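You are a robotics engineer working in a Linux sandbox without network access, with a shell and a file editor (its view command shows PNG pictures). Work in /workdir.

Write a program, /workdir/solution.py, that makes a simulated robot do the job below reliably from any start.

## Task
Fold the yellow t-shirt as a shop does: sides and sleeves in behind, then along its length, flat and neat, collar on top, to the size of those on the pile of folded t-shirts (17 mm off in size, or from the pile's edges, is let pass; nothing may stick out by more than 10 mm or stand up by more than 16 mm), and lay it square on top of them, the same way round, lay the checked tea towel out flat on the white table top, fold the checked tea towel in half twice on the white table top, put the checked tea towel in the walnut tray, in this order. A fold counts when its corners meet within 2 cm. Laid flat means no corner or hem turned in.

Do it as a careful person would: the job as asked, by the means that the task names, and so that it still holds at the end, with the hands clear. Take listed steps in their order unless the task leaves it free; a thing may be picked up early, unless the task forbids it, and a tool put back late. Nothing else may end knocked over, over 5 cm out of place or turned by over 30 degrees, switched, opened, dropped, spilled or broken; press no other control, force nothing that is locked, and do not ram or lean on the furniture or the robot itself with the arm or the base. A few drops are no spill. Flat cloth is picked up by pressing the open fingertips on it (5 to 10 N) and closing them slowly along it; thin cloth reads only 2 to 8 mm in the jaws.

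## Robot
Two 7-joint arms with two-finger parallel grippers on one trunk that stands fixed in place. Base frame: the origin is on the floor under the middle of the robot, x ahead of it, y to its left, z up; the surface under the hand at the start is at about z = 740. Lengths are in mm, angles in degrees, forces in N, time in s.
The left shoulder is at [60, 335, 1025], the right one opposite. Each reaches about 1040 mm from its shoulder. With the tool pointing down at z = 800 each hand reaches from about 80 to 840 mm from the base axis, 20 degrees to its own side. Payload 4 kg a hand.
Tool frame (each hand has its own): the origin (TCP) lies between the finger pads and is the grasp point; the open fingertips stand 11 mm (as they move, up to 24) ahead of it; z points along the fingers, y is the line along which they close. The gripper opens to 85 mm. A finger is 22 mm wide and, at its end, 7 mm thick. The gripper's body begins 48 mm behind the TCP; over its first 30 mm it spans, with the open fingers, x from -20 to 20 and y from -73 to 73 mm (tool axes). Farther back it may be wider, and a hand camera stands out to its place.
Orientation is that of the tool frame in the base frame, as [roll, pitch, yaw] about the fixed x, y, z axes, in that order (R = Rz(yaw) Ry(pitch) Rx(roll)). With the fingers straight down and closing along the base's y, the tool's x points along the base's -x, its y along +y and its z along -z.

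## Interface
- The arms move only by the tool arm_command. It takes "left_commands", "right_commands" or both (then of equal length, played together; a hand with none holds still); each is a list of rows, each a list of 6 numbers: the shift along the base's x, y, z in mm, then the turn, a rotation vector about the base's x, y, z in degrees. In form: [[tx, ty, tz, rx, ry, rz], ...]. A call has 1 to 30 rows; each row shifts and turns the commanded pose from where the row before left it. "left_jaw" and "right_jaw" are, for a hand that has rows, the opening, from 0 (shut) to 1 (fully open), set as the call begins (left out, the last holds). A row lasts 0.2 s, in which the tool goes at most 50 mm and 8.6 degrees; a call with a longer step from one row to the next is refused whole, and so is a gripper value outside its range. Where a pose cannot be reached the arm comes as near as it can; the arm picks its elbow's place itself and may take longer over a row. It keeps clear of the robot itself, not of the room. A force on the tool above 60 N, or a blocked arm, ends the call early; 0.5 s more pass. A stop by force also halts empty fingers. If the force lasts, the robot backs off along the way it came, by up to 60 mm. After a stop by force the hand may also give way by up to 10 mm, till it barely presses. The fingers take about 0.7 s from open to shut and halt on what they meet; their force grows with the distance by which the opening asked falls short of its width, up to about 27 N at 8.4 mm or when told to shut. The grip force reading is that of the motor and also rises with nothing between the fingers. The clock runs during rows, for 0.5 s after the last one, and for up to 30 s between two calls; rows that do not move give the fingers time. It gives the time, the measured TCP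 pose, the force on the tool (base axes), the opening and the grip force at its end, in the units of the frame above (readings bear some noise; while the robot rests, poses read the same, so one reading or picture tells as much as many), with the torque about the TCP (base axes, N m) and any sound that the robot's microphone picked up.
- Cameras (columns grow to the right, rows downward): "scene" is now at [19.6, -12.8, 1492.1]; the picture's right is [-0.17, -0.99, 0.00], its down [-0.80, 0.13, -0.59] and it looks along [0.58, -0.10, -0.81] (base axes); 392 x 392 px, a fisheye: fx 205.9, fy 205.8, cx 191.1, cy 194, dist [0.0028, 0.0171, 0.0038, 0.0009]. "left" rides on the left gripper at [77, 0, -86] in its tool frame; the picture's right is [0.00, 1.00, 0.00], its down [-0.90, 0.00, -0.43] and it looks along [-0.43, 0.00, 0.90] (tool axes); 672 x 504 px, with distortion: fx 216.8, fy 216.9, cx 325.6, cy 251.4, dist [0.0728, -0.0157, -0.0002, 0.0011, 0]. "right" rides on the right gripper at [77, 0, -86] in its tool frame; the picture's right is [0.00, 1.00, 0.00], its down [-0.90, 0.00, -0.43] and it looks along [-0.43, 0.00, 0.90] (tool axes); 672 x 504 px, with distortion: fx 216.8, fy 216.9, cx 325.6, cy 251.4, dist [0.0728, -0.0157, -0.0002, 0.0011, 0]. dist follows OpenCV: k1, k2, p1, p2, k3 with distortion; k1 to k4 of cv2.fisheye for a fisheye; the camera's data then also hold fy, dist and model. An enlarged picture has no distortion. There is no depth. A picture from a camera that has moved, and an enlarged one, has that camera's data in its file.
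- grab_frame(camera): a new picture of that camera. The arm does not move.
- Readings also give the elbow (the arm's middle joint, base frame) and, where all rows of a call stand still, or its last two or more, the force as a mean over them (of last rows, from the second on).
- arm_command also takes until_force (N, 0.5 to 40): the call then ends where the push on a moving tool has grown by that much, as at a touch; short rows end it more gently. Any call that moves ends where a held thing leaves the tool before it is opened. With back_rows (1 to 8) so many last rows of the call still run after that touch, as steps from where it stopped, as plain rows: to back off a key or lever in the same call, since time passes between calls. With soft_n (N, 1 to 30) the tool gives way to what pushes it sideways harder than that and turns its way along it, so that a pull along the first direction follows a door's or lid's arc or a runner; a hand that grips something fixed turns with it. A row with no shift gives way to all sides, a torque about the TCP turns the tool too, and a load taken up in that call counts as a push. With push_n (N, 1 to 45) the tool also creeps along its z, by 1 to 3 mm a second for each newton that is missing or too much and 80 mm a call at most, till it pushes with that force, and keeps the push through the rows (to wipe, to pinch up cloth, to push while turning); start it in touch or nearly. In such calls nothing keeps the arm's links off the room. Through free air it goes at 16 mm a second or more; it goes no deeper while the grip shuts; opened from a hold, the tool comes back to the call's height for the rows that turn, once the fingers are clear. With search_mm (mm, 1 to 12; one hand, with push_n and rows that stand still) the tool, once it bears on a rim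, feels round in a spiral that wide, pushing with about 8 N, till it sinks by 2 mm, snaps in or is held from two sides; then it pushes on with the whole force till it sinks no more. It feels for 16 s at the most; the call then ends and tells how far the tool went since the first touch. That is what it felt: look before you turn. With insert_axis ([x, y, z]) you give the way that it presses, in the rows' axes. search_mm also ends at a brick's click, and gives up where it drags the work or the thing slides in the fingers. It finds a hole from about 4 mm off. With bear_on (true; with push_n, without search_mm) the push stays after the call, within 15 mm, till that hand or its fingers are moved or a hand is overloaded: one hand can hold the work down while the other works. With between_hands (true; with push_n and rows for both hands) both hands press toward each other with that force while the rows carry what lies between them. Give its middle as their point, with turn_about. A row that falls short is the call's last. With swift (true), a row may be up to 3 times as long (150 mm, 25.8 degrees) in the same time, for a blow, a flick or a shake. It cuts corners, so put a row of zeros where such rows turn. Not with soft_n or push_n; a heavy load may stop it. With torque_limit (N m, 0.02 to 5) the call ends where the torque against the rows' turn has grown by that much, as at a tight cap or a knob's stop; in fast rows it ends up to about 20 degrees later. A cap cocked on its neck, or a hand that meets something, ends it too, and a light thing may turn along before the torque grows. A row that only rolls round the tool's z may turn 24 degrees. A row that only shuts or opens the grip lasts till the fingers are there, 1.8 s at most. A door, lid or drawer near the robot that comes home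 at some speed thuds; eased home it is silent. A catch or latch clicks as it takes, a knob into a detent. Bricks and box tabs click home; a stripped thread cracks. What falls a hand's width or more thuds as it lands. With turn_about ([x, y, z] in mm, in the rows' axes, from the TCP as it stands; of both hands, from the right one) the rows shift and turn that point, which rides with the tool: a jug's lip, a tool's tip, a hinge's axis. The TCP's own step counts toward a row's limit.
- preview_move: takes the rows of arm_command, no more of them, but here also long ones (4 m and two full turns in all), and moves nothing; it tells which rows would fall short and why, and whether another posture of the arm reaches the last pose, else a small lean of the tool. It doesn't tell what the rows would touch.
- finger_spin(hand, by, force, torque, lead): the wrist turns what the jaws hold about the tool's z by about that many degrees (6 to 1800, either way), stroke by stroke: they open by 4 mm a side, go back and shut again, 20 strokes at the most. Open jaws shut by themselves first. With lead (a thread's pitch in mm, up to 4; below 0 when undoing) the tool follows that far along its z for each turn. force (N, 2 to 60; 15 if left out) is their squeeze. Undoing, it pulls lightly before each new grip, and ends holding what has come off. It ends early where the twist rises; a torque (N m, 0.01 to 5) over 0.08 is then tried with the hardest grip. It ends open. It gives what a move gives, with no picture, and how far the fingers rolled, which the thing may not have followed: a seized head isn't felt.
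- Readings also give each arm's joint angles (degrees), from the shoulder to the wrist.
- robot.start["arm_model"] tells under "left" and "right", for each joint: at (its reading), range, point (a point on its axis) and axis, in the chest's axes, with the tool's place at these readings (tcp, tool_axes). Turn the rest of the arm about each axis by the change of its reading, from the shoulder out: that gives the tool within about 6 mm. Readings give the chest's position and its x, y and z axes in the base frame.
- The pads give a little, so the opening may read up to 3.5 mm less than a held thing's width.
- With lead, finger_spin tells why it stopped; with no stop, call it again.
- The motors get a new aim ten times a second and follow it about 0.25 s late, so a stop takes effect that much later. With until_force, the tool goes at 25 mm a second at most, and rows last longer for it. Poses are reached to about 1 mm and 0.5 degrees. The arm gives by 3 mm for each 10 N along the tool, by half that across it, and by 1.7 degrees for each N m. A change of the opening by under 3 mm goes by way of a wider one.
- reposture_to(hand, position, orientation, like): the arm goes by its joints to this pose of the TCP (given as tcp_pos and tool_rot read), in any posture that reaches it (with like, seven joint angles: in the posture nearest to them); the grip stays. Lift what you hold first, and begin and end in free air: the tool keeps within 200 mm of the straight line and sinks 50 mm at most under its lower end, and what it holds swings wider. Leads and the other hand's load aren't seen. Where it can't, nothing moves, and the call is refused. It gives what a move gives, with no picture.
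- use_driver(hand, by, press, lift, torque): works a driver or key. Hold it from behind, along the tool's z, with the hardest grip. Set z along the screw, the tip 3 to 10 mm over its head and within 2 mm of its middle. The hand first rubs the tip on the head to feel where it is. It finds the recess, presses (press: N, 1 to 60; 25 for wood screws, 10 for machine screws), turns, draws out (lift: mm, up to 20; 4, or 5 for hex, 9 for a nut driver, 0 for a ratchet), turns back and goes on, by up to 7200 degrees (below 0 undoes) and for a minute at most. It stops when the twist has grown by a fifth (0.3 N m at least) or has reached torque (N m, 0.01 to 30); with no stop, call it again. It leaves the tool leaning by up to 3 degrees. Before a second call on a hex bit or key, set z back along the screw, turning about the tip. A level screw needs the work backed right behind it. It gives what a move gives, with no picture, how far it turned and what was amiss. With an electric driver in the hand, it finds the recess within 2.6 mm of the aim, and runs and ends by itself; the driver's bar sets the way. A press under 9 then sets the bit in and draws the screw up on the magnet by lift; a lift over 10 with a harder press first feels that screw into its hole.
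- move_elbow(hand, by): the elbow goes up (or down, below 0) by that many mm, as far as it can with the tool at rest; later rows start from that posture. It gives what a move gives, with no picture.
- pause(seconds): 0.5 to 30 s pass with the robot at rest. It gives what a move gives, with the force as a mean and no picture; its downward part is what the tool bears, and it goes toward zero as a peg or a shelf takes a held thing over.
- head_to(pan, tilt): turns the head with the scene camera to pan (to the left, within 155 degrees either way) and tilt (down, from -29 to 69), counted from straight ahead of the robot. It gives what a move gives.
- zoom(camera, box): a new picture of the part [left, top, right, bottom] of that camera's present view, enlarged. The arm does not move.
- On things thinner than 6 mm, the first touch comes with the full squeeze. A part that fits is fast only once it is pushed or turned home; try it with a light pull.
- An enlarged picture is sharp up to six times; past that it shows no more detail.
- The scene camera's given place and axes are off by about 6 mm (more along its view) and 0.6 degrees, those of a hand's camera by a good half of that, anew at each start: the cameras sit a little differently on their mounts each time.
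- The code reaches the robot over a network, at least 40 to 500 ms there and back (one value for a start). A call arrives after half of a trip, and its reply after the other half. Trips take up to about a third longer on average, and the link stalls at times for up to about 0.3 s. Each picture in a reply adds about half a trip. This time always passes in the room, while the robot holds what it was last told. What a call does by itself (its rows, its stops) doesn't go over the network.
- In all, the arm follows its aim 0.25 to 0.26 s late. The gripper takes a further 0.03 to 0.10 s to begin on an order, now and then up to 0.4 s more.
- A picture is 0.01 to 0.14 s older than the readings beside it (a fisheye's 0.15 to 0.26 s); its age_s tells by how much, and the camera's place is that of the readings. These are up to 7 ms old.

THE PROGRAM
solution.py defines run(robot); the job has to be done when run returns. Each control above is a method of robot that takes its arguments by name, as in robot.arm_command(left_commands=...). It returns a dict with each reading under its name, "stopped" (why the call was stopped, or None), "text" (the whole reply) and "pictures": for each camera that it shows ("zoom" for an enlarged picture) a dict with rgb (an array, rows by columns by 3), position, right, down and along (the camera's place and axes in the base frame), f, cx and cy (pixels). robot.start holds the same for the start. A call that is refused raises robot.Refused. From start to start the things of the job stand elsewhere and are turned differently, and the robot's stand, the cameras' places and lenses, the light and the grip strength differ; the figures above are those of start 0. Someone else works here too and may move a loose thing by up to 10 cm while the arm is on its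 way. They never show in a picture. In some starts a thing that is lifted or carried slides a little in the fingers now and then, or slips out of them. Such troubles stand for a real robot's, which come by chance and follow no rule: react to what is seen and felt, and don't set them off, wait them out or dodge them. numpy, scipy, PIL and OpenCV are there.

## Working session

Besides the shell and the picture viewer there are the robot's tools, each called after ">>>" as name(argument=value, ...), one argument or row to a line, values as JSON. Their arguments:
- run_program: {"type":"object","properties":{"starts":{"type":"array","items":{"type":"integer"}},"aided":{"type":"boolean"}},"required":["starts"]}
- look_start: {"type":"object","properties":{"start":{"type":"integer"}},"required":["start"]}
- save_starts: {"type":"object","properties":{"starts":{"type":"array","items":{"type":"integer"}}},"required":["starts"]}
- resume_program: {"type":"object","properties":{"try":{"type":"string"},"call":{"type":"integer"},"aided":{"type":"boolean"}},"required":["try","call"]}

Start 0 reads:
time_s: 0.0
left_tcp_pos: [447.2, 439.2, 1101.8]
left_tool_rot: [180.0, 0.0, 180.0]
left_contact_force: [1.1, -1.2, 0.1]
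left_wrist_torque: [0.0, 0.01, 0.0]
left_gripper_width: 85.6
left_finger_force: 0.0
left_joint angles: [3.8, 12.4, 25.6, 83.0, -5.4, 85.7, -158.3]
left_elbow: [152.9, 329.4, 1435.2]
right_tcp_pos: [451.9, -84.9, 1054.0]
right_tool_rot: [-180.0, 0.0, 180.0]
right_contact_force: [-0.9, -0.9, 0.0]
right_wrist_torque: [0.0, 0.01, 0.01]
right_gripper_width: 84.9
right_finger_force: 0.1
right_joint angles: [17.3, 23.0, -22.4, 77.9, 8.6, 80.8, 140.6]
right_elbow: [215.5, -286.1, 1413.2]
chest position: [-0.0, 0.0, 1024.8]
chest axes: [[1.0, 0.0, 0.0], [0.0, 1.0, 0.0], [0.0, 0.0, 1.0]]
head pan, tilt: [-9.6, 53.9]
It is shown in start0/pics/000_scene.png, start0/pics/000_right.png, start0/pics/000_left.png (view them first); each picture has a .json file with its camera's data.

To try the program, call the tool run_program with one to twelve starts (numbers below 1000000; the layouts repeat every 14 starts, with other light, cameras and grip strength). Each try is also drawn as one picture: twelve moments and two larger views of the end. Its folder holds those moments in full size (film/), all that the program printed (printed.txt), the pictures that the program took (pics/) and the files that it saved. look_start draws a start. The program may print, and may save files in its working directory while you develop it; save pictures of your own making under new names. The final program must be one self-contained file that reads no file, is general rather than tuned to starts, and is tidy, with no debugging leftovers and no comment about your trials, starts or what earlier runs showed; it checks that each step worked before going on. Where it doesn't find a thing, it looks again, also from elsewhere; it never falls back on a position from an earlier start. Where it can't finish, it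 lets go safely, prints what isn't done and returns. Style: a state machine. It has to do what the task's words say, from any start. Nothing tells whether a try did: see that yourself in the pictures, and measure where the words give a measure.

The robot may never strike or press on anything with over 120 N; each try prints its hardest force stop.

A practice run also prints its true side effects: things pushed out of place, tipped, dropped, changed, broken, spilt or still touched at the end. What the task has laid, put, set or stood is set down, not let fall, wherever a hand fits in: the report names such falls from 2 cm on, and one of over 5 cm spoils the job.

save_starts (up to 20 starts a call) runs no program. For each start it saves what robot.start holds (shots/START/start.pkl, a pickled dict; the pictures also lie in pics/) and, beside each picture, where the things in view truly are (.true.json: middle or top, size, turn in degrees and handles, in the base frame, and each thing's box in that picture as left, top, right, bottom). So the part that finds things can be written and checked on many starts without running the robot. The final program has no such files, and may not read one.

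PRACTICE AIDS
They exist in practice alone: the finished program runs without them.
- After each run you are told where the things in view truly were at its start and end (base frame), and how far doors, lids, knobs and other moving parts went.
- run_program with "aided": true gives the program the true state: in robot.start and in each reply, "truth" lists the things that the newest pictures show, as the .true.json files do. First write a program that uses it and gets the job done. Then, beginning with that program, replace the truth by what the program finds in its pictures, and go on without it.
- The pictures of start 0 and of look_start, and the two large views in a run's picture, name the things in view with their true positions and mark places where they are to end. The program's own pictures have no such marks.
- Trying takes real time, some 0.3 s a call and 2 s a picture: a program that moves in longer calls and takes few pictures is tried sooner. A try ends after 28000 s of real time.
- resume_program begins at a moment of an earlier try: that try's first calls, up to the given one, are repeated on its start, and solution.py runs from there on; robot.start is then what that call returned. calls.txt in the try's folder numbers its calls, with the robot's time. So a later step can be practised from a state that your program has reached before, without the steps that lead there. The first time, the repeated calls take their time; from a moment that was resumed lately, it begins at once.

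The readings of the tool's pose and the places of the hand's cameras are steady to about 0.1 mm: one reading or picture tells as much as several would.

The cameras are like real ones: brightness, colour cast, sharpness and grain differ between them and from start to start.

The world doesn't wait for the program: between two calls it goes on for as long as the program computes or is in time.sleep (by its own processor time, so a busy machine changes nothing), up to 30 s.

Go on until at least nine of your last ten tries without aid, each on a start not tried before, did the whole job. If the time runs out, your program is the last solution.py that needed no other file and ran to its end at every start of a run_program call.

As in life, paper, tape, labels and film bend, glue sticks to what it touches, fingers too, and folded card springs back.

```bash
cd /workdir; ls -laR . | head -60; nproc; free -g; python3 -V; python3 -c "import cv2, scipy, numpy; print(cv2.__version__, scipy.__version__, numpy.__version__)"; pip list 2>/dev/null
```

```text
.:
total 16
drwxr-xr-x  4 agent agent 4096 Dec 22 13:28 .
drwxr-xr-x 22 root  root  4096 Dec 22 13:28 ..
drwxr-xr-x  2 agent agent 4096 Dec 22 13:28 pics
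drwxr-xr-x  3 agent agent 4096 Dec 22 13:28 start0

./pics:
total 8
drwxr-xr-x 2 agent agent 4096 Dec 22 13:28 .
drwxr-xr-x 4 agent agent 4096 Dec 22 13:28 ..

./start0:
total 12
drwxr-xr-x 3 agent agent 4096 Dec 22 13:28 .
drwxr-xr-x 4 agent agent 4096 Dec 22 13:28 ..
drwxr-xr-x 2 agent agent 4096 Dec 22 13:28 pics

./start0/pics:
total 1000
drwxr-xr-x 2 agent agent   4096 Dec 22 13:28 .
drwxr-xr-x 3 agent agent   4096 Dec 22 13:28 ..
-rw-r--r-- 1 agent agent    269 Jan  1  1970 000_left.json
-rw-r--r-- 1 agent agent 414018 Jan  1  1970 000_left.png
-rw-r--r-- 1 agent agent    272 Jan  1  1970 000_right.json
-rw-r--r-- 1 agent agent 375087 Jan  1  1970 000_right.png
-rw-r--r-- 1 agent agent    270 Jan  1  1970 000_scene.json
-rw-r--r-- 1 agent agent 208017 Jan  1  1970 000_scene.png
2
               total        used        free      shared  buff/cache   available
Mem:               3           0           3           0           0           3
Swap:              0           0           0
Python 3.13.15
4.12.0 1.16.1 2.3.5
```

View /workdir/start0/pics/000_scene.png

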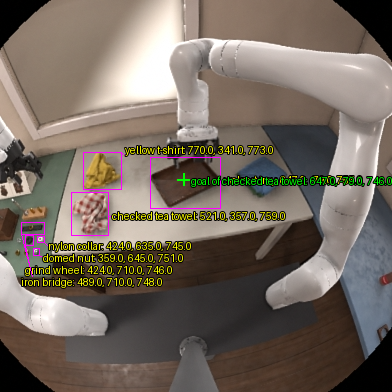

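View /workdir/start0/pics/000_right.png

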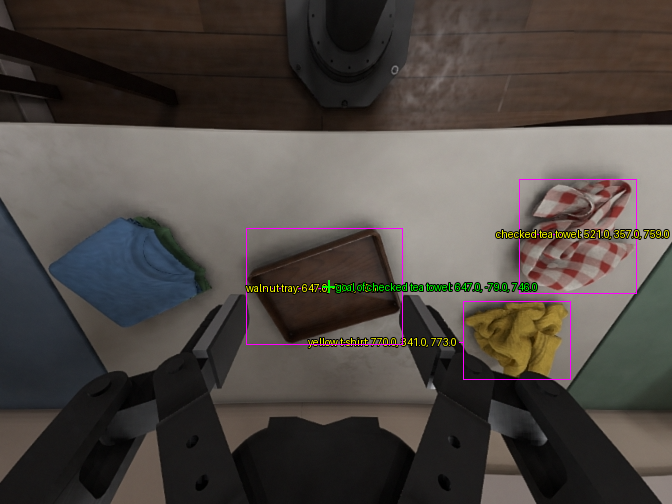

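View /workdir/start0/pics/000_left.png

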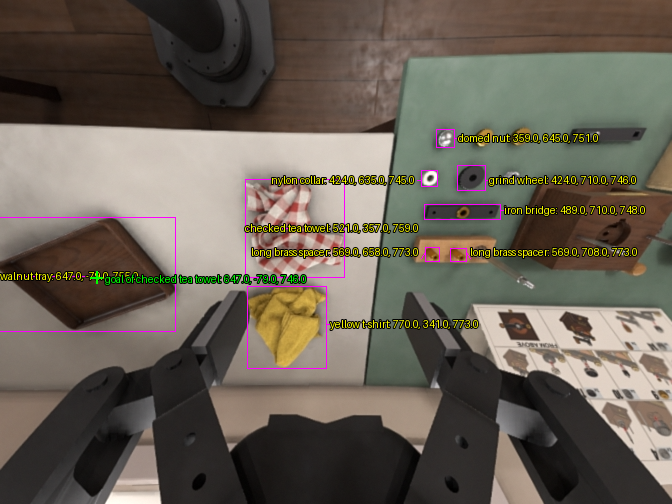

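>>> save_starts(
  starts=[0,1,2,3,4,5,6,7,8,9,10,11,12,13],
)

```text
shots/0: start.pkl, pics/000_scene.true.json, pics/000_right.true.json, pics/000_left.true.json
shots/1: start.pkl, pics/000_scene.true.json, pics/000_right.true.json, pics/000_left.true.json
shots/2: start.pkl, pics/000_scene.true.json, pics/000_right.true.json, pics/000_left.true.json
shots/3: start.pkl, pics/000_scene.true.json, pics/000_right.true.json, pics/000_left.true.json
shots/4: start.pkl, pics/000_scene.true.json, pics/000_right.true.json, pics/000_left.true.json
shots/5: start.pkl, pics/000_scene.true.json, pics/000_right.true.json, pics/000_left.true.json
shots/6: start.pkl, pics/000_scene.true.json, pics/000_right.true.json, pics/000_left.true.json
shots/7: start.pkl, pics/000_scene.true.json, pics/000_right.true.json, pics/000_left.true.json
shots/8: start.pkl, pics/000_scene.true.json, pics/000_right.true.json, pics/000_left.true.json
shots/9: start.pkl, pics/000_scene.true.json, pics/000_right.true.json, pics/000_left.true.json
shots/10: start.pkl, pics/000_scene.true.json, pics/000_right.true.json, pics/000_left.true.json
shots/11: start.pkl, pics/000_scene.true.json, pics/000_right.true.json, pics/000_left.true.json
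shots/12: start.pkl, pics/000_scene.true.json, pics/000_right.true.json, pics/000_left.true.json
shots/13: start.pkl, pics/000_scene.true.json, pics/000_right.true.json, pics/000_left.true.json
```

```bash
cd /workdir; cat start0/pics/*.json
```

```text
{"position": [371.1, 439.7, 1188.1], "right": [0.0004, 1.0, 0.0006], "down": [0.9024, -0.0006, 0.431], "along": [0.431, 0.0004, -0.9024], "f": 216.8, "cx": 325.6, "cy": 251.4, "fy": 216.9, "dist": [0.0728, -0.0157, -0.0002, 0.0011, 0], "model": "radial", "age_s": 0.02}{"position": [374.8, -84.6, 1140.5], "right": [0.0005, 1.0, 0.0009], "down": [0.9025, -0.0008, 0.4308], "along": [0.4308, 0.0006, -0.9025], "f": 216.8, "cx": 325.6, "cy": 251.4, "fy": 216.9, "dist": [0.0728, -0.0157, -0.0002, 0.0011, 0], "model": "radial", "age_s": 0.048}{"position": [19.6, -12.8, 1492.1], "right": [-0.1669, -0.986, 0.0], "down": [-0.7964, 0.1348, -0.5895], "along": [0.5812, -0.0984, -0.8078], "f": 205.9, "cx": 191.1, "cy": 194.0, "fy": 205.8, "dist": [0.0028, 0.0171, 0.0038, 0.0009], "model": "fisheye", "age_s": 0.173}
```

```bash
cd /workdir; ls shots/0 shots/0/pics; cat shots/0/pics/000_right.true.json; echo; cat shots/0/pics/000_scene.true.json; python3 -c "
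import pickle
d=pickle.load(open('shots/0/start.pkl','rb'))
for k,v in d.items():
    if k!='pictures': print(k,':',v)
for k,v in d['pictures'].items():
    print(k,{a:(b if a!='rgb' else b.shape) for a,b in v.items()})
"
```

```text
shots/0:
pics
start.pkl

shots/0/pics:
000_left.json
000_left.png
000_left.true.json
000_right.json
000_right.png
000_right.true.json
000_scene.json
000_scene.png
000_scene.true.json
{"time_s": 0.0, "things": [{"name": "yellow t-shirt", "centre": [770.0, 341.0, 773.0], "corners": [[674.0, 410.0, 751.0], [728.0, 231.0, 752.0], [849.0, 321.0, 810.0], [834.0, 433.0, 745.0]], "top_z": 843.0, "own_corners": [[714.0, 265.0, 742.0], [701.0, 441.0, 745.0], [769.0, 410.0, 741.0], [772.0, 320.0, 741.0]], "lies_open": 0.18, "neck": [790.0, 405.0, 742.0], "box": [463, 301, 570, 379]}, {"name": "checked tea towel", "centre": [521.0, 357.0, 759.0], "corners": [[442.0, 406.0, 746.0], [431.0, 288.0, 762.0], [604.0, 302.0, 779.0], [615.0, 474.0, 741.0]], "top_z": 799.0, "own_corners": [[471.0, 359.0, 741.0], [431.0, 288.0, 762.0], [631.0, 350.0, 744.0], [615.0, 474.0, 741.0]], "lies_open": 0.22, "box": [519, 179, 636, 293]}, {"name": "white table top", "top": [699.0, -40.0, 740.0], "size": [1190.0, 690.0], "yaw": 90.0}, {"name": "linen tray", "top": [647.0, -79.0, 746.0], "size": [263.0, 188.0], "yaw": 111.0}, {"name": "walnut tray", "centre": [647.0, -79.0, 755.0], "size": [275.0, 200.0, 30.0], "yaw": 111.0, "tilt": 0, "foot_top_z": [740.0, 770.0], "box": [246, 228, 402, 344]}, {"name": "nylon collar", "centre": [424.0, 635.0, 745.0], "size": [26.0, 25.0, 10.0], "yaw": -90.0, "tilt": 0, "foot_top_z": [740.0, 750.0]}, {"name": "long brass spacer", "centre": [569.0, 658.0, 773.0], "size": [15.0, 14.0, 42.0], "yaw": -90.0, "tilt": 0, "foot_top_z": [752.0, 794.0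]}, {"name": "domed nut", "centre": [359.0, 645.0, 751.0], "size": [25.0, 24.0, 23.0], "yaw": -90.0, "tilt": 0, "foot_top_z": [740.0, 763.0]}, {"name": "long brass spacer", "centre": [569.0, 708.0, 773.0], "size": [15.0, 14.0, 42.0], "yaw": -90.0, "tilt": 0, "foot_top_z": [752.0, 794.0]}, {"name": "grind wheel", "centre": [424.0, 710.0, 746.0], "size": [42.0, 40.0, 12.0], "yaw": -90.0, "tilt": 0, "foot_top_z": [740.0, 752.0]}, {"name": "iron bridge", "centre": [489.0, 710.0, 748.0], "size": [132.0, 24.0, 16.0], "yaw": -90.0, "tilt": 0, "foot_top_z": [740.0, 756.0]}]}
{"time_s": 0.0, "things": [{"name": "yellow t-shirt", "centre": [770.0, 341.0, 773.0], "corners": [[674.0, 410.0, 751.0], [728.0, 231.0, 752.0], [849.0, 321.0, 810.0], [834.0, 433.0, 745.0]], "top_z": 843.0, "own_corners": [[714.0, 265.0, 742.0], [701.0, 441.0, 745.0], [769.0, 410.0, 741.0], [772.0, 320.0, 741.0]], "lies_open": 0.18, "neck": [790.0, 405.0, 742.0], "box": [83, 152, 121, 189]}, {"name": "checked tea towel", "centre": [521.0, 357.0, 759.0], "corners": [[442.0, 406.0, 746.0], [431.0, 288.0, 762.0], [604.0, 302.0, 779.0], [615.0, 474.0, 741.0]], "top_z": 799.0, "own_corners": [[471.0, 359.0, 741.0], [431.0, 288.0, 762.0], [631.0, 350.0, 744.0], [615.0, 474.0, 741.0]], "lies_open": 0.22, "box": [71, 192, 108, 235]}, {"name": "white table top", "top": [699.0, -40.0, 740.0], "size": [1190.0, 690.0], "yaw": 90.0}, {"name": "linen tray", "top": [647.0, -79.0, 746.0], "size": [263.0, 188.0], "yaw": 111.0}, {"name": "walnut tray", "centre": [647.0, -79.0, 755.0], "size": [275.0, 200.0, 30.0], "yaw": 111.0, "tilt": 0, "foot_top_z": [740.0, 770.0], "box": [150, 157, 220, 208]}, {"name": "nylon collar", "centre": [424.0, 635.0, 745.0], "size": [26.0, 25.0, 10.0], "yaw": -90.0, "tilt": 0, "foot_top_z": [740.0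, 750.0], "box": [37, 236, 44, 242]}, {"name": "long brass spacer", "centre": [569.0, 658.0, 773.0], "size": [15.0, 14.0, 42.0], "yaw": -90.0, "tilt": 0, "foot_top_z": [752.0, 794.0]}, {"name": "domed nut", "centre": [359.0, 645.0, 751.0], "size": [25.0, 24.0, 23.0], "yaw": -90.0, "tilt": 0, "foot_top_z": [740.0, 763.0], "box": [33, 248, 39, 255]}, {"name": "long brass spacer", "centre": [569.0, 708.0, 773.0], "size": [15.0, 14.0, 42.0], "yaw": -90.0, "tilt": 0, "foot_top_z": [752.0, 794.0]}, {"name": "grind wheel", "centre": [424.0, 710.0, 746.0], "size": [42.0, 40.0, 12.0], "yaw": -90.0, "tilt": 0, "foot_top_z": [740.0, 752.0], "box": [25, 235, 33, 245]}, {"name": "iron bridge", "centre": [489.0, 710.0, 748.0], "size": [132.0, 24.0, 16.0], "yaw": -90.0, "tilt": 0, "foot_top_z": [740.0, 756.0], "box": [21, 222, 44, 234]}]}stopped : None
text : time_s: 0.0
left_tcp_pos: [447.2, 439.2, 1101.8]
left_tool_rot: [180.0, 0.0, 180.0]
left_contact_force: [1.1, -1.2, 0.1]
left_wrist_torque: [0.0, 0.01, 0.0]
left_gripper_width: 85.6
left_finger_force: 0.0
left_joint angles: [3.8, 12.4, 25.6, 83.0, -5.4, 85.7, -158.3]
left_elbow: [152.9, 329.4, 1435.2]
right_tcp_pos: [451.9, -84.9, 1054.0]
right_tool_rot: [-180.0, 0.0, 180.0]
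right_contact_force: [-0.9, -0.9, 0.0]
right_wrist_torque: [0.0, 0.01, 0.01]
right_gripper_width: 84.9
right_finger_force: 0.1
right_joint angles: [17.3, 23.0, -22.4, 77.9, 8.6, 80.8, 140.6]
right_elbow: [215.5, -286.1, 1413.2]
chest position: [-0.0, 0.0, 1024.8]
chest axes: [[1.0, 0.0, 0.0], [0.0, 1.0, 0.0], [0.0, 0.0, 1.0]]
head pan, tilt: [-9.6, 53.9]
time_s : 0.0
left_tcp_pos : [447.2, 439.2, 1101.8]
left_tool_rot : [180.0, 0.0, 180.0]
left_contact_force : [1.1, -1.2, 0.1]
left_wrist_torque : [0.0, 0.01, 0.0]
left_gripper_width : 85.6
left_finger_force : 0.0
left_joint angles : [3.8, 12.4, 25.6, 83.0, -5.4, 85.7, -158.3]
left_elbow : [152.9, 329.4, 1435.2]
right_tcp_pos : [451.9, -84.9, 1054.0]
right_tool_rot : [-180.0, 0.0, 180.0]
right_contact_force : [-0.9, -0.9, 0.0]
right_wrist_torque : [0.0, 0.01, 0.01]
right_gripper_width : 84.9
right_finger_force : 0.1
right_joint angles : [17.3, 23.0, -22.4, 77.9, 8.6, 80.8, 140.6]
right_elbow : [215.5, -286.1, 1413.2]
chest position : [-0.0, 0.0, 1024.8]
chest axes : [[1.0, 0.0, 0.0], [0.0, 1.0, 0.0], [0.0, 0.0, 1.0]]
head pan, tilt : [-9.6, 53.9]
arm_model : {'left': {'at': [3.82, 12.44, 25.64, 83.02, -5.37, 85.75, -158.3], 'range': [[-175.0, 175.0], [-126.0, 126.0], [-175.0, 175.0], [2.0, 145.0], [-175.0, 175.0], [-117.0, 117.0], [-175.0, 175.0]], 'point': [[60.0, 330.0, -128.4], [60.4, 335.4, 0.0], [106.0, 338.7, 205.4], [153.5, 329.8, 410.3], [349.0, 400.7, 394.2], [447.2, 439.6, 386.4], [447.3, 439.4, 218.9]], 'axis': [[0.0, 0.0, -1.0], [0.0666, 0.9978, 0.0], [0.215, -0.0143, 0.9765], [-0.3616, 0.9277, 0.0932], [0.9266, 0.3687, -0.0742], [-0.3697, 0.9292, -0.0001], [0.0, -0.0001, -1.0]], 'slides': [False, False, False, False, False, False, False], 'tcp': [447.3, 439.4, 76.9], 'tool_axes': [[-1.0, 0.0001, 0.0], [0.0001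, 1.0, -0.0001], [0.0, -0.0001, -1.0]]}, 'right': {'at': [17.31, 22.97, -22.35, 77.94, 8.65, 80.75, 140.56], 'range': [[-175.0, 175.0], [-126.0, 126.0], [-175.0, 175.0], [2.0, 145.0], [-175.0, 175.0], [-117.0, 117.0], [-175.0, 175.0]], 'point': [[60.0, -330.0, -128.4], [61.6, -335.1, 0.0], [141.9, -316.8, 193.7], [216.3, -287.4, 388.4], [371.3, -151.8, 355.8], [452.0, -85.2, 338.8], [451.9, -85.1, 171.4]], 'axis': [[0.0, 0.0, 1.0], [-0.2975, 0.9547, 0.0], [-0.3725, -0.1161, -0.9207], [-0.6094, 0.7788, 0.1484], [-0.7623, -0.627, 0.1606], [-0.6353, 0.7723, 0.0], [-0.0001, -0.0001, 1.0]], 'slides': [False, False, False, False, False, False, False], 'tcp': [451.9, -85.0, 29.3], 'tool_axes': [[-1.0, 0.0, -0.0001], [0.0, 1.0, 0.0001], [0.0001, 0.0001, -1.0]]}}
scene {'position': array([  19.6,  -12.8, 1492.1]), 'right': array([-0.1669, -0.986 ,  0.    ]), 'down': array([-0.7964,  0.1348, -0.5895]), 'along': array([ 0.5812, -0.0984, -0.8078]), 'f': 205.9, 'cx': 191.1, 'cy': 194.0, 'fy': 205.8, 'dist': array([0.0028, 0.0171, 0.0038, 0.0009]), 'model': 'fisheye', 'age_s': 0.173, 'rgb': (392, 392, 3)}
right {'position': array([ 374.8,  -84.6, 1140.5]), 'right': array([5.e-04, 1.e+00, 9.e-04]), 'down': array([ 9.025e-01, -8.000e-04,  4.308e-01]), 'along': array([ 4.308e-01,  6.000e-04, -9.025e-01]), 'f': 216.8, 'cx': 325.6, 'cy': 251.4, 'fy': 216.9, 'dist': array([ 0.0728, -0.0157, -0.0002,  0.0011,  0.    ]), 'model': 'radial', 'age_s': 0.048, 'rgb': (504, 672, 3)}
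left {'position': array([ 371.1,  439.7, 1188.1]), 'right': array([4.e-04, 1.e+00, 6.e-04]), 'down': array([ 9.024e-01, -6.000e-04,  4.310e-01]), 'along': array([ 4.310e-01,  4.000e-04, -9.024e-01]), 'f': 216.8, 'cx': 325.6, 'cy': 251.4, 'fy': 216.9, 'dist': array([ 0.0728, -0.0157, -0.0002,  0.0011,  0.    ]), 'model': 'radial', 'age_s': 0.02, 'rgb': (504, 672, 3)}
```

```bash
cd /workdir; mkdir -p viz; python3 -c "
import pickle,cv2,numpy as np
ims=[]
for s in range(14):
    d=pickle.load(open(f'shots/{s}/start.pkl','rb'))
    im=d['pictures']['scene']['rgb'][:,:,::-1].copy()
    cv2.putText(im,str(s),(5,25),0,0.8,(0,255,0),2)
    ims.append(im)
ims+= [ims[0]*0]*2
cv2.imwrite('viz/all.png',np.vstack([np.hstack(ims[i*4:i*4+4]) for i in range(4)]))
"
```

```text
(no output)
```

View /workdir/viz/all.png

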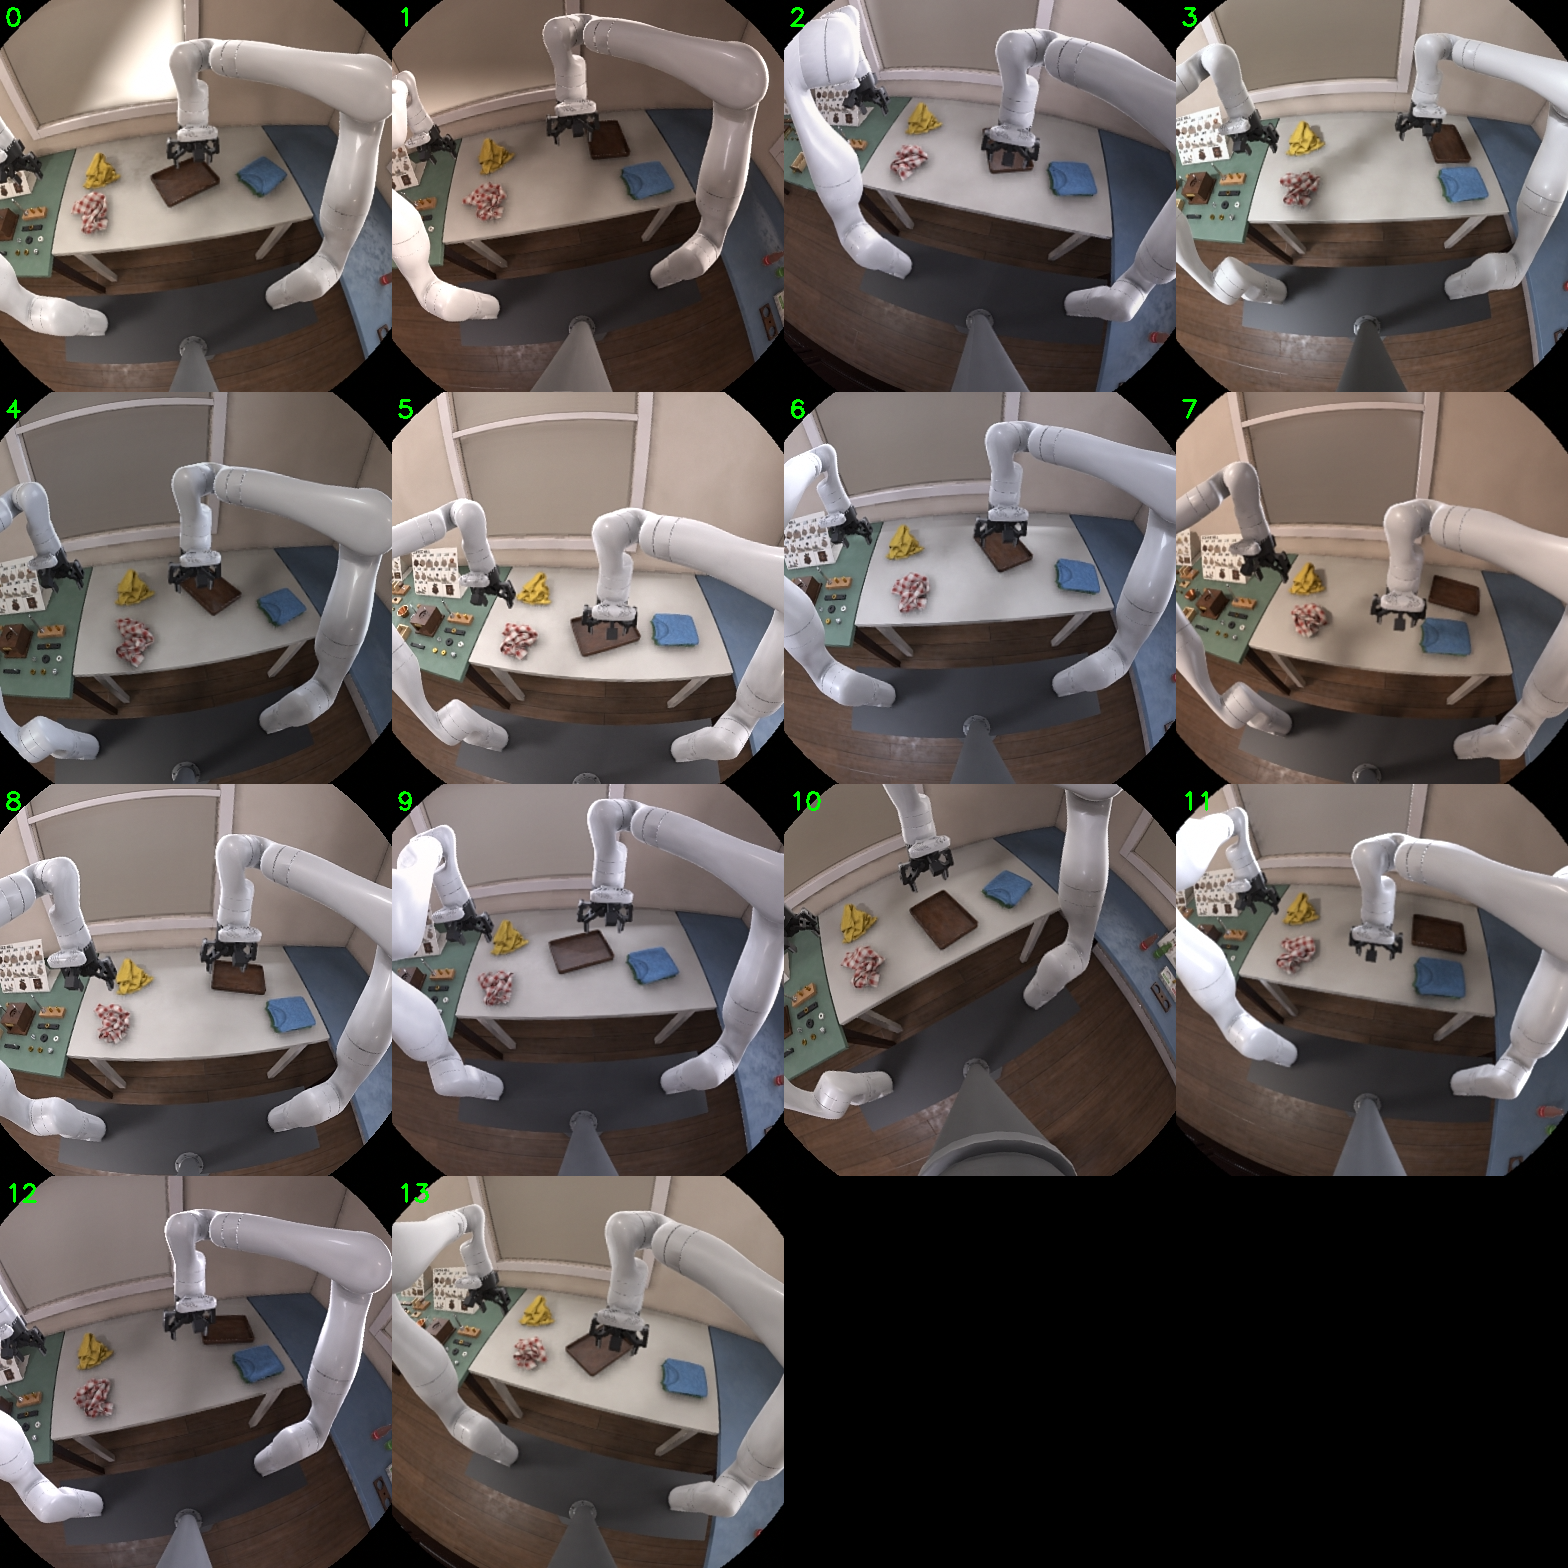

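```bash
cd /workdir; python3 -c "
import json,pickle
for s in range(14):
    T={}
    for c in ['scene','left','right']:
        for t in json.load(open(f'shots/{s}/pics/000_{c}.true.json'))['things']:
            T[t['name']]=t
    d=pickle.load(open(f'shots/{s}/start.pkl','rb'))
    print('---',s,d['left_tcp_pos'],d['left_tool_rot'],d['right_tcp_pos'],d['right_tool_rot'],d['chest position'],d['head pan, tilt'])
    for n,t in T.items():
        if any(w in n for w in ['shirt','towel','table','tray','pile']):
            t.pop('box',None); print('  ',{k:v for k,v in t.items()})
" | sed 's/\.0//g'
```

```text
--- 0 [447.2, 439.2, 1101.8] [180, 0, 180] [451.9, -84.9, 1054] [-180, 0, 180] [-0, 0, 1024.8] [-9.6, 53.9]
   {'name': 'yellow t-shirt', 'centre': [770, 341, 773], 'corners': [[674, 410, 751], [728, 231, 752], [849, 321, 810], [834, 433, 745]], 'top_z': 843, 'own_corners': [[714, 265, 742], [701, 441, 745], [769, 410, 741], [772, 320, 741]], 'lies_open': 0.18, 'neck': [790, 405, 742]}
   {'name': 'checked tea towel', 'centre': [521, 357, 759], 'corners': [[442, 406, 746], [431, 288, 762], [604, 302, 779], [615, 474, 741]], 'top_z': 799, 'own_corners': [[471, 359, 741], [431, 288, 762], [631, 350, 744], [615, 474, 741]], 'lies_open': 0.22}
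   {'name': 'white table top', 'top': [699, -40, 740], 'size': [1190, 690], 'yaw': 90}
   {'name': 'linen tray', 'top': [647, -79, 746], 'size': [263, 188], 'yaw': 111}
   {'name': 'walnut tray', 'centre': [647, -79, 755], 'size': [275, 200, 30], 'yaw': 111, 'tilt': 0, 'foot_top_z': [740, 770]}
--- 1 [545.4, 394.8, 1036.1] [180, 0, 180] [453, -79.3, 1086.5] [-180, 0, -180] [-0.1, -0.1, 1024.9] [-11.2, 57.3]
   {'name': 'yellow t-shirt', 'centre': [789, 308, 773], 'corners': [[677, 343, 751], [785, 190, 752], [870, 314, 810], [820, 415, 745]], 'top_z': 843, 'own_corners': [[760, 218, 742], [692, 381, 745], [766, 373, 741], [798, 288, 741]], 'lies_open': 0.18, 'neck': [788, 375, 742]}
   {'name': 'checked tea towel', 'centre': [507, 318, 759], 'corners': [[425, 350, 772], [415, 255, 761], [617, 293, 741], [553, 461, 750]], 'top_z': 802, 'own_corners': [[465, 317, 741], [415, 255, 761], [617, 293, 741], [547, 455, 741]], 'lies_open': 0.21}
   {'name': 'white table top', 'top': [699, -40, 740], 'size': [1190, 690], 'yaw': 90}
   {'name': 'linen tray', 'top': [789, -297, 746], 'size': [263, 188], 'yaw': -3}
--- 2 [449.1, 479.2, 1103.9] [-180, 0, 180] [375.2, 24.9, 1043.7] [-180, 0, 180] [-0, 0.2, 1024.6] [13.6, 60.5]
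   {'name': 'yellow t-shirt', 'centre': [799, 521, 773], 'corners': [[685, 553, 751], [798, 403, 752], [880, 529, 810], [827, 630, 745]], 'top_z': 843, 'own_corners': [[773, 430, 742], [699, 591, 745], [774, 585, 741], [808, 502, 741]], 'lies_open': 0.18, 'neck': [796, 588, 742]}
   {'name': 'checked tea towel', 'centre': [511, 478, 761], 'corners': [[406, 459, 750], [535, 382, 764], [613, 565, 741], [478, 555, 751]], 'top_z': 806, 'own_corners': [[471, 524, 741], [406, 459, 750], [619, 474, 741], [613, 565, 741]], 'lies_open': 0.2}
   {'name': 'white table top', 'top': [699, 110, 740], 'size': [1190, 690], 'yaw': 90}
   {'name': 'linen tray', 'top': [693, 42, 746], 'size': [263, 188], 'yaw': -161}
   {'name': 'walnut tray', 'centre': [693, 42, 755], 'size': [275, 200, 30], 'yaw': -161, 'tilt': 0, 'foot_top_z': [740, 770]}
--- 3 [443.6, 314.6, 1058.9] [180, 0.1, -179.9] [512.8, -179.9, 1020.9] [-180, 0, 180] [-0, 0, 1024.7] [-2.3, 58.8]
   {'name': 'yellow t-shirt', 'centre': [796, 297, 773], 'corners': [[694, 356, 751], [766, 183, 752], [876, 285, 810], [850, 396, 745]], 'top_z': 843, 'own_corners': [[748, 216, 742], [717, 390, 745], [787, 366, 741], [800, 276, 741]], 'lies_open': 0.18, 'neck': [810, 363, 742]}
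   {'name': 'checked tea towel', 'centre': [495, 273, 762], 'corners': [[395, 241, 761], [545, 182, 765], [592, 361, 741], [424, 334, 758]], 'top_z': 807, 'own_corners': [[461, 291, 741], [395, 241, 761], [588, 250, 741], [592, 361, 741]], 'lies_open': 0.19}
   {'name': 'white table top', 'top': [699, -90, 740], 'size': [1190, 690], 'yaw': 90}
   {'name': 'linen tray', 'top': [769, -449, 746], 'size': [263, 188], 'yaw': -178}
   {'name': 'folded blue t-shirt', 'centre': [492, -458, 771], 'size': [189, 229, 21], 'yaw': 4, 'tilt': 0, 'foot_top_z': [761, 782]}
   {'name': 'folded green t-shirt', 'centre': [497, -444, 750], 'size': [189, 229, 21], 'yaw': 1, 'tilt': 0, 'foot_top_z': [738, 762]}
--- 4 [498.5, 287.3, 1085.6] [-180, 0, -179.9] [445.9, -112.1, 1073.3] [-180, 0, 180] [0.2, 0.2, 1024.8] [-9.5, 45]
   {'name': 'yellow t-shirt', 'centre': [786, 136, 773], 'corners': [[687, 201, 751], [749, 24, 752], [865, 119, 810], [846, 230, 745]], 'top_z': 843, 'own_corners': [[733, 57, 742], [713, 233, 745], [782, 204, 741], [788, 114, 741]], 'lies_open': 0.18, 'neck': [803, 201, 742]}
   {'name': 'checked tea towel', 'centre': [478, 133, 760], 'corners': [[413, 199, 758], [367, 116, 749], [552, 71, 741], [593, 220, 752]], 'top_z': 813, 'own_corners': [[434, 178, 741], [358, 125, 756], [552, 71, 741], [599, 195, 741]], 'lies_open': 0.21}
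   {'name': 'white table top', 'top': [699, -190, 740], 'size': [1190, 690], 'yaw': 90}
   {'name': 'linen tray', 'top': [726, -250, 746], 'size': [263, 188], 'yaw': -151}
--- 5 [436.3, 324.6, 1054.2] [180, 0.1, -179.9] [375.3, -29.2, 1036.8] [-180, 0, 180] [0.1, 0.2, 1024.9] [4.1, 42]
   {'name': 'yellow t-shirt', 'centre': [809, 328, 773], 'corners': [[735, 235, 752], [877, 285, 810], [897, 396, 745], [739, 423, 751]], 'top_z': 843, 'own_corners': [[732, 273, 742], [773, 444, 745], [828, 394, 741], [804, 307, 741]], 'lies_open': 0.18, 'neck': [848, 383, 742]}
   {'name': 'checked tea towel', 'centre': [486, 344, 762], 'corners': [[388, 308, 766], [515, 253, 778], [584, 425, 742], [416, 403, 753]], 'top_z': 802, 'own_corners': [[451, 363, 741], [388, 308, 766], [594, 322, 741], [571, 429, 741]], 'lies_open': 0.19}
   {'name': 'white table top', 'top': [699, -40, 740], 'size': [1190, 690], 'yaw': 90}
   {'name': 'linen tray', 'top': [580, -39, 746], 'size': [263, 188], 'yaw': -69}
   {'name': 'walnut tray', 'centre': [580, -39, 755], 'size': [275, 200, 30], 'yaw': -69, 'tilt': 0, 'foot_top_z': [740, 770]}
--- 6 [506.2, 370.4, 1058.2] [-179.9, 0.1, -180] [448.9, -99.6, 1062.6] [-180, 0, -180] [0, -0.2, 1024.8] [-4, 56.8]
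   {'name': 'yellow t-shirt', 'centre': [794, 323, 773], 'corners': [[695, 388, 751], [756, 211, 752], [873, 306, 810], [854, 417, 745]], 'top_z': 843, 'own_corners': [[740, 244, 742], [721, 420, 745], [789, 391, 741], [796, 301, 741]], 'lies_open': 0.18, 'neck': [811, 388, 742]}
   {'name': 'checked tea towel', 'centre': [484, 241, 759], 'corners': [[397, 286, 759], [401, 181, 762], [584, 219, 741], [574, 331, 741]], 'top_z': 801, 'own_corners': [[447, 248, 741], [401, 181, 762], [587, 233, 741], [574, 331, 741]], 'lies_open': 0.2}
   {'name': 'white table top', 'top': [699, -90, 740], 'size': [1190, 690], 'yaw': 90}
   {'name': 'linen tray', 'top': [738, -183, 746], 'size': [263, 188], 'yaw': 23}
   {'name': 'walnut tray', 'centre': [738, -183, 755], 'size': [275, 200, 30], 'yaw': 23, 'tilt': 0, 'foot_top_z': [740, 770]}
--- 7 [414.6, 351.8, 1119.5] [-180, 0.1, -179.9] [375.2, -26.7, 1031.1] [180, 0, -180] [0.1, 0.1, 1024.7] [8, 44.3]
   {'name': 'yellow t-shirt', 'centre': [778, 440, 773], 'corners': [[678, 503, 751], [744, 327, 752], [858, 425, 810], [836, 536, 745]], 'top_z': 843, 'own_corners': [[727, 360, 742], [703, 535, 745], [773, 508, 741], [782, 419, 741]], 'lies_open': 0.19, 'neck': [795, 505, 742]}
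   {'name': 'checked tea towel', 'centre': [536, 351, 763], 'corners': [[439, 324, 756], [536, 258, 743], [639, 329, 741], [611, 456, 743]], 'top_z': 814, 'own_corners': [[489, 358, 741], [454, 304, 774], [639, 329, 741], [611, 456, 743]], 'lies_open': 0.2}
   {'name': 'white table top', 'top': [699, 10, 740], 'size': [1190, 690], 'yaw': 90}
   {'name': 'linen tray', 'top': [788, -356, 746], 'size': [263, 188], 'yaw': 76}
   {'name': 'folded blue t-shirt', 'centre': [511, -268, 771], 'size': [189, 229, 21], 'yaw': -2, 'tilt': 0, 'foot_top_z': [761, 782]}
   {'name': 'folded green t-shirt', 'centre': [522, -258, 750], 'size': [189, 229, 21], 'yaw': -5, 'tilt': 0, 'foot_top_z': [738, 762]}
--- 8 [399.3, 228.1, 1115.1] [-180, 0, -180] [439.4, -135.5, 1123.7] [180, 0, -180] [0.1, -0, 1024.9] [-3.4, 45.9]
   {'name': 'yellow t-shirt', 'centre': [787, 250, 773], 'corners': [[673, 282, 751], [786, 132, 752], [868, 258, 810], [815, 358, 745]], 'top_z': 843, 'own_corners': [[760, 159, 742], [688, 320, 745], [762, 314, 741], [796, 231, 741]], 'lies_open': 0.18, 'neck': [784, 317, 742]}
   {'name': 'checked tea towel', 'centre': [509, 303, 759], 'corners': [[424, 243, 773], [553, 225, 763], [625, 397, 750], [436, 359, 752]], 'top_z': 804, 'own_corners': [[443, 346, 741], [424, 243, 773], [615, 311, 741], [603, 406, 741]], 'lies_open': 0.2}
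   {'name': 'white table top', 'top': [699, -90, 740], 'size': [1190, 690], 'yaw': 90}
   {'name': 'linen tray', 'top': [760, -308, 746], 'size': [263, 188], 'yaw': 77}
--- 9 [444.3, 312.7, 1089.4] [-180, 0.1, 180] [453.7, -73.9, 1100.2] [-180, 0, 180] [0, 0, 1024.7] [-1.8, 55.4]
   {'name': 'yellow t-shirt', 'centre': [785, 367, 773], 'corners': [[678, 417, 751], [766, 251, 752], [866, 362, 810], [831, 469, 745]], 'top_z': 843, 'own_corners': [[745, 281, 742], [699, 452, 745], [771, 434, 741], [791, 346, 741]], 'lies_open': 0.18, 'neck': [793, 434, 742]}
   {'name': 'checked tea towel', 'centre': [487, 364, 759], 'corners': [[408, 411, 755], [409, 295, 760], [555, 294, 755], [564, 489, 741]], 'top_z': 805, 'own_corners': [[434, 378, 741], [409, 295, 760], [585, 378, 741], [564, 489, 741]], 'lies_open': 0.2}
   {'name': 'white table top', 'top': [699, -40, 740], 'size': [1190, 690], 'yaw': 90}
   {'name': 'linen tray', 'top': [684, -15, 746], 'size': [263, 188], 'yaw': 107}
   {'name': 'walnut tray', 'centre': [684, -15, 755], 'size': [275, 200, 30], 'yaw': 107, 'tilt': 0, 'foot_top_z': [740, 770]}
   {'name': 'folded blue t-shirt', 'centre': [579, -348, 771], 'size': [189, 229, 21], 'yaw': 13, 'tilt': 0, 'foot_top_z': [761, 782]}
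--- 10 [475.2, 263.9, 1082.2] [-180, 0, -179.9] [437.7, -140.6, 1080.6] [-180, 0, -180] [0, 0.1, 1024.8] [-31.1, 68.8]
   {'name': 'yellow t-shirt', 'centre': [787, 184, 773], 'corners': [[690, 251, 751], [747, 72, 752], [866, 165, 810], [849, 277, 745]], 'top_z': 843, 'own_corners': [[732, 106, 742], [716, 282, 745], [784, 252, 741], [789, 162, 741]], 'lies_open': 0.19, 'neck': [806, 248, 742]}
   {'name': 'checked tea towel', 'centre': [515, 209, 759], 'corners': [[399, 187, 755], [503, 108, 746], [622, 153, 741], [610, 311, 745]], 'top_z': 799, 'own_corners': [[477, 230, 741], [399, 187, 755], [622, 153, 741], [654, 277, 741]], 'lies_open': 0.23}
   {'name': 'white table top', 'top': [699, -190, 740], 'size': [1190, 690], 'yaw': 90}
   {'name': 'linen tray', 'top': [558, -193, 746], 'size': [263, 188], 'yaw': 8}
   {'name': 'walnut tray', 'centre': [558, -193, 755], 'size': [275, 200, 30], 'yaw': 8, 'tilt': 0, 'foot_top_z': [740, 770]}
--- 11 [446.7, 440.1, 1066.3] [-180, 0, -180] [372.6, 53.4, 999.8] [-180, 0, 180] [-0.1, 0, 1024.9] [10.2, 60.4]
   {'name': 'yellow t-shirt', 'centre': [773, 509, 773], 'corners': [[671, 569, 751], [742, 395, 752], [853, 497, 810], [828, 607, 745]], 'top_z': 843, 'own_corners': [[725, 428, 742], [695, 602, 745], [765, 577, 741], [777, 488, 741]], 'lies_open': 0.18, 'neck': [787, 575, 742]}
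   {'name': 'checked tea towel', 'centre': [486, 433, 760], 'corners': [[382, 403, 765], [542, 347, 767], [590, 528, 741], [422, 503, 759]], 'top_z': 809, 'own_corners': [[441, 463, 741], [382, 403, 765], [561, 391, 741], [590, 528, 741]], 'lies_open': 0.23}
   {'name': 'white table top', 'top': [699, 110, 740], 'size': [1190, 690], 'yaw': 90}
   {'name': 'linen tray', 'top': [739, -219, 746], 'size': [263, 188], 'yaw': 90}
   {'name': 'folded blue t-shirt', 'centre': [475, -215, 771], 'size': [189, 229, 21], 'yaw': 2, 'tilt': 0, 'foot_top_z': [761, 782]}
   {'name': 'folded green t-shirt', 'centre': [481, -204, 750], 'size': [189, 229, 21], 'yaw': 0, 'tilt': 0, 'foot_top_z': [738, 762]}
--- 12 [476.3, 367.5, 1104.6] [180, 0, 180] [439.2, -136.9, 1077.9] [-180, 0, 180] [-0.2, 0, 1025] [-15.1, 54.2]
   {'name': 'yellow t-shirt', 'centre': [780, 293, 773], 'corners': [[676, 349, 751], [753, 178, 752], [861, 283, 810], [831, 392, 745]], 'top_z': 843, 'own_corners': [[734, 210, 742], [698, 383, 745], [769, 360, 741], [785, 272, 741]], 'lies_open': 0.19, 'neck': [792, 359, 742]}
   {'name': 'checked tea towel', 'centre': [496, 272, 759], 'corners': [[404, 289, 759], [455, 192, 751], [622, 287, 741], [526, 396, 741]], 'top_z': 801, 'own_corners': [[451, 271, 741], [400, 203, 761], [622, 287, 741], [526, 396, 741]], 'lies_open': 0.22}
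   {'name': 'white table top', 'top': [699, -90, 740], 'size': [1190, 690], 'yaw': 90}
   {'name': 'linen tray', 'top': [755, -424, 746], 'size': [263, 188], 'yaw': -100}
--- 13 [420.9, 444.9, 1090.8] [-180, 0, -180] [375, 30.4, 1079] [180, 0, -180] [-0.1, -0.1, 1024.8] [16.4, 55.7]
   {'name': 'yellow t-shirt', 'centre': [793, 504, 773], 'corners': [[692, 564, 751], [762, 390, 752], [873, 491, 810], [849, 601, 745]], 'top_z': 843, 'own_corners': [[744, 423, 742], [715, 597, 745], [786, 572, 741], [797, 483, 741]], 'lies_open': 0.18, 'neck': [808, 570, 742]}
   {'name': 'checked tea towel', 'centre': [517, 422, 762], 'corners': [[418, 412, 752], [497, 332, 746], [626, 414, 741], [596, 528, 742]], 'top_z': 818, 'own_corners': [[471, 445, 741], [419, 394, 769], [626, 414, 741], [596, 528, 742]], 'lies_open': 0.2}
   {'name': 'white table top', 'top': [699, 110, 740], 'size': [1190, 690], 'yaw': 90}
   {'name': 'linen tray', 'top': [640, 115, 746], 'size': [263, 188], 'yaw': -35}
   {'name': 'walnut tray', 'centre': [640, 115, 755], 'size': [275, 200, 30], 'yaw': -35, 'tilt': 0, 'foot_top_z': [740, 770]}
```

```bash
cd /workdir; cat > solution.py <<'EOF'
import time, os, numpy as np
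from scipy.spatial.transform import Rotation as Rot

def run(robot):
    print(os.getcwd(), [m for m in dir(robot) if not m.startswith('_')])
    st = {'r': robot.start}
    def call(name, **k):
        t = time.time()
        r = getattr(robot, name)(**k)
        if 'left_tcp_pos' in r: st['r'] = r
        print(name, 'real %.1f' % (time.time() - t), 'sim', r.get('time_s'), r.get('stopped'), list(r['pictures'].keys()))
        return r
    def go(l=None, r=None, **k):
        d = {}
        for h, p in (('left', l), ('right', r)):
            if p is not None: d[h] = np.array(p, float) - st['r'][h + '_tcp_pos']
        n = int(max(np.linalg.norm(v) for v in d.values()) / 45) + 1
        return call('arm_command', **{h + '_commands': [list(v / n) + [0, 0, 0]] * n for h, v in d.items()}, **k)
    r = go([400, 600, 1100], [400, -650, 1100])
    print(r['text']); print(r.keys()); print(r.get('truth'))
    call('head_to', pan=0, tilt=50)
    r = call('grab_frame', camera='scene'); print(r['text'])
    r = call('zoom', camera='scene', box=[50, 110, 340, 270]); print(r['text']); print({k: (v if k != 'rgb' else v.shape) for k, v in r['pictures']['zoom'].items()})
    r = call('zoom', camera='scene', box=[90, 135, 160, 205]); print({k: (v if k != 'rgb' else v.shape) for k, v in r['pictures']['zoom'].items()})
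    r = call('zoom', camera='scene', box=[250, 150, 320, 220])
    r = call('zoom', camera='scene', box=[80, 180, 150, 250])
    go([770, 341, 1000], [620, -450, 1000])
    r = call('zoom', camera='left', box=[200, 100, 450, 320]); print({k: (v if k != 'rgb' else v.shape) for k, v in r['pictures']['zoom'].items()})
    r = call('zoom', camera='right', box=[200, 100, 450, 320])
    go([770, 341, 790])
    r = call('arm_command', left_commands=[[0] * 6] * 5, left_jaw=0); print(r['text'])
    r = go([650, 300, 1300]); print(r['text']); print(r.get('truth'))
    call('pause', seconds=2)
    call('grab_frame', camera='scene')
EOF
```

```text
(no output)
```

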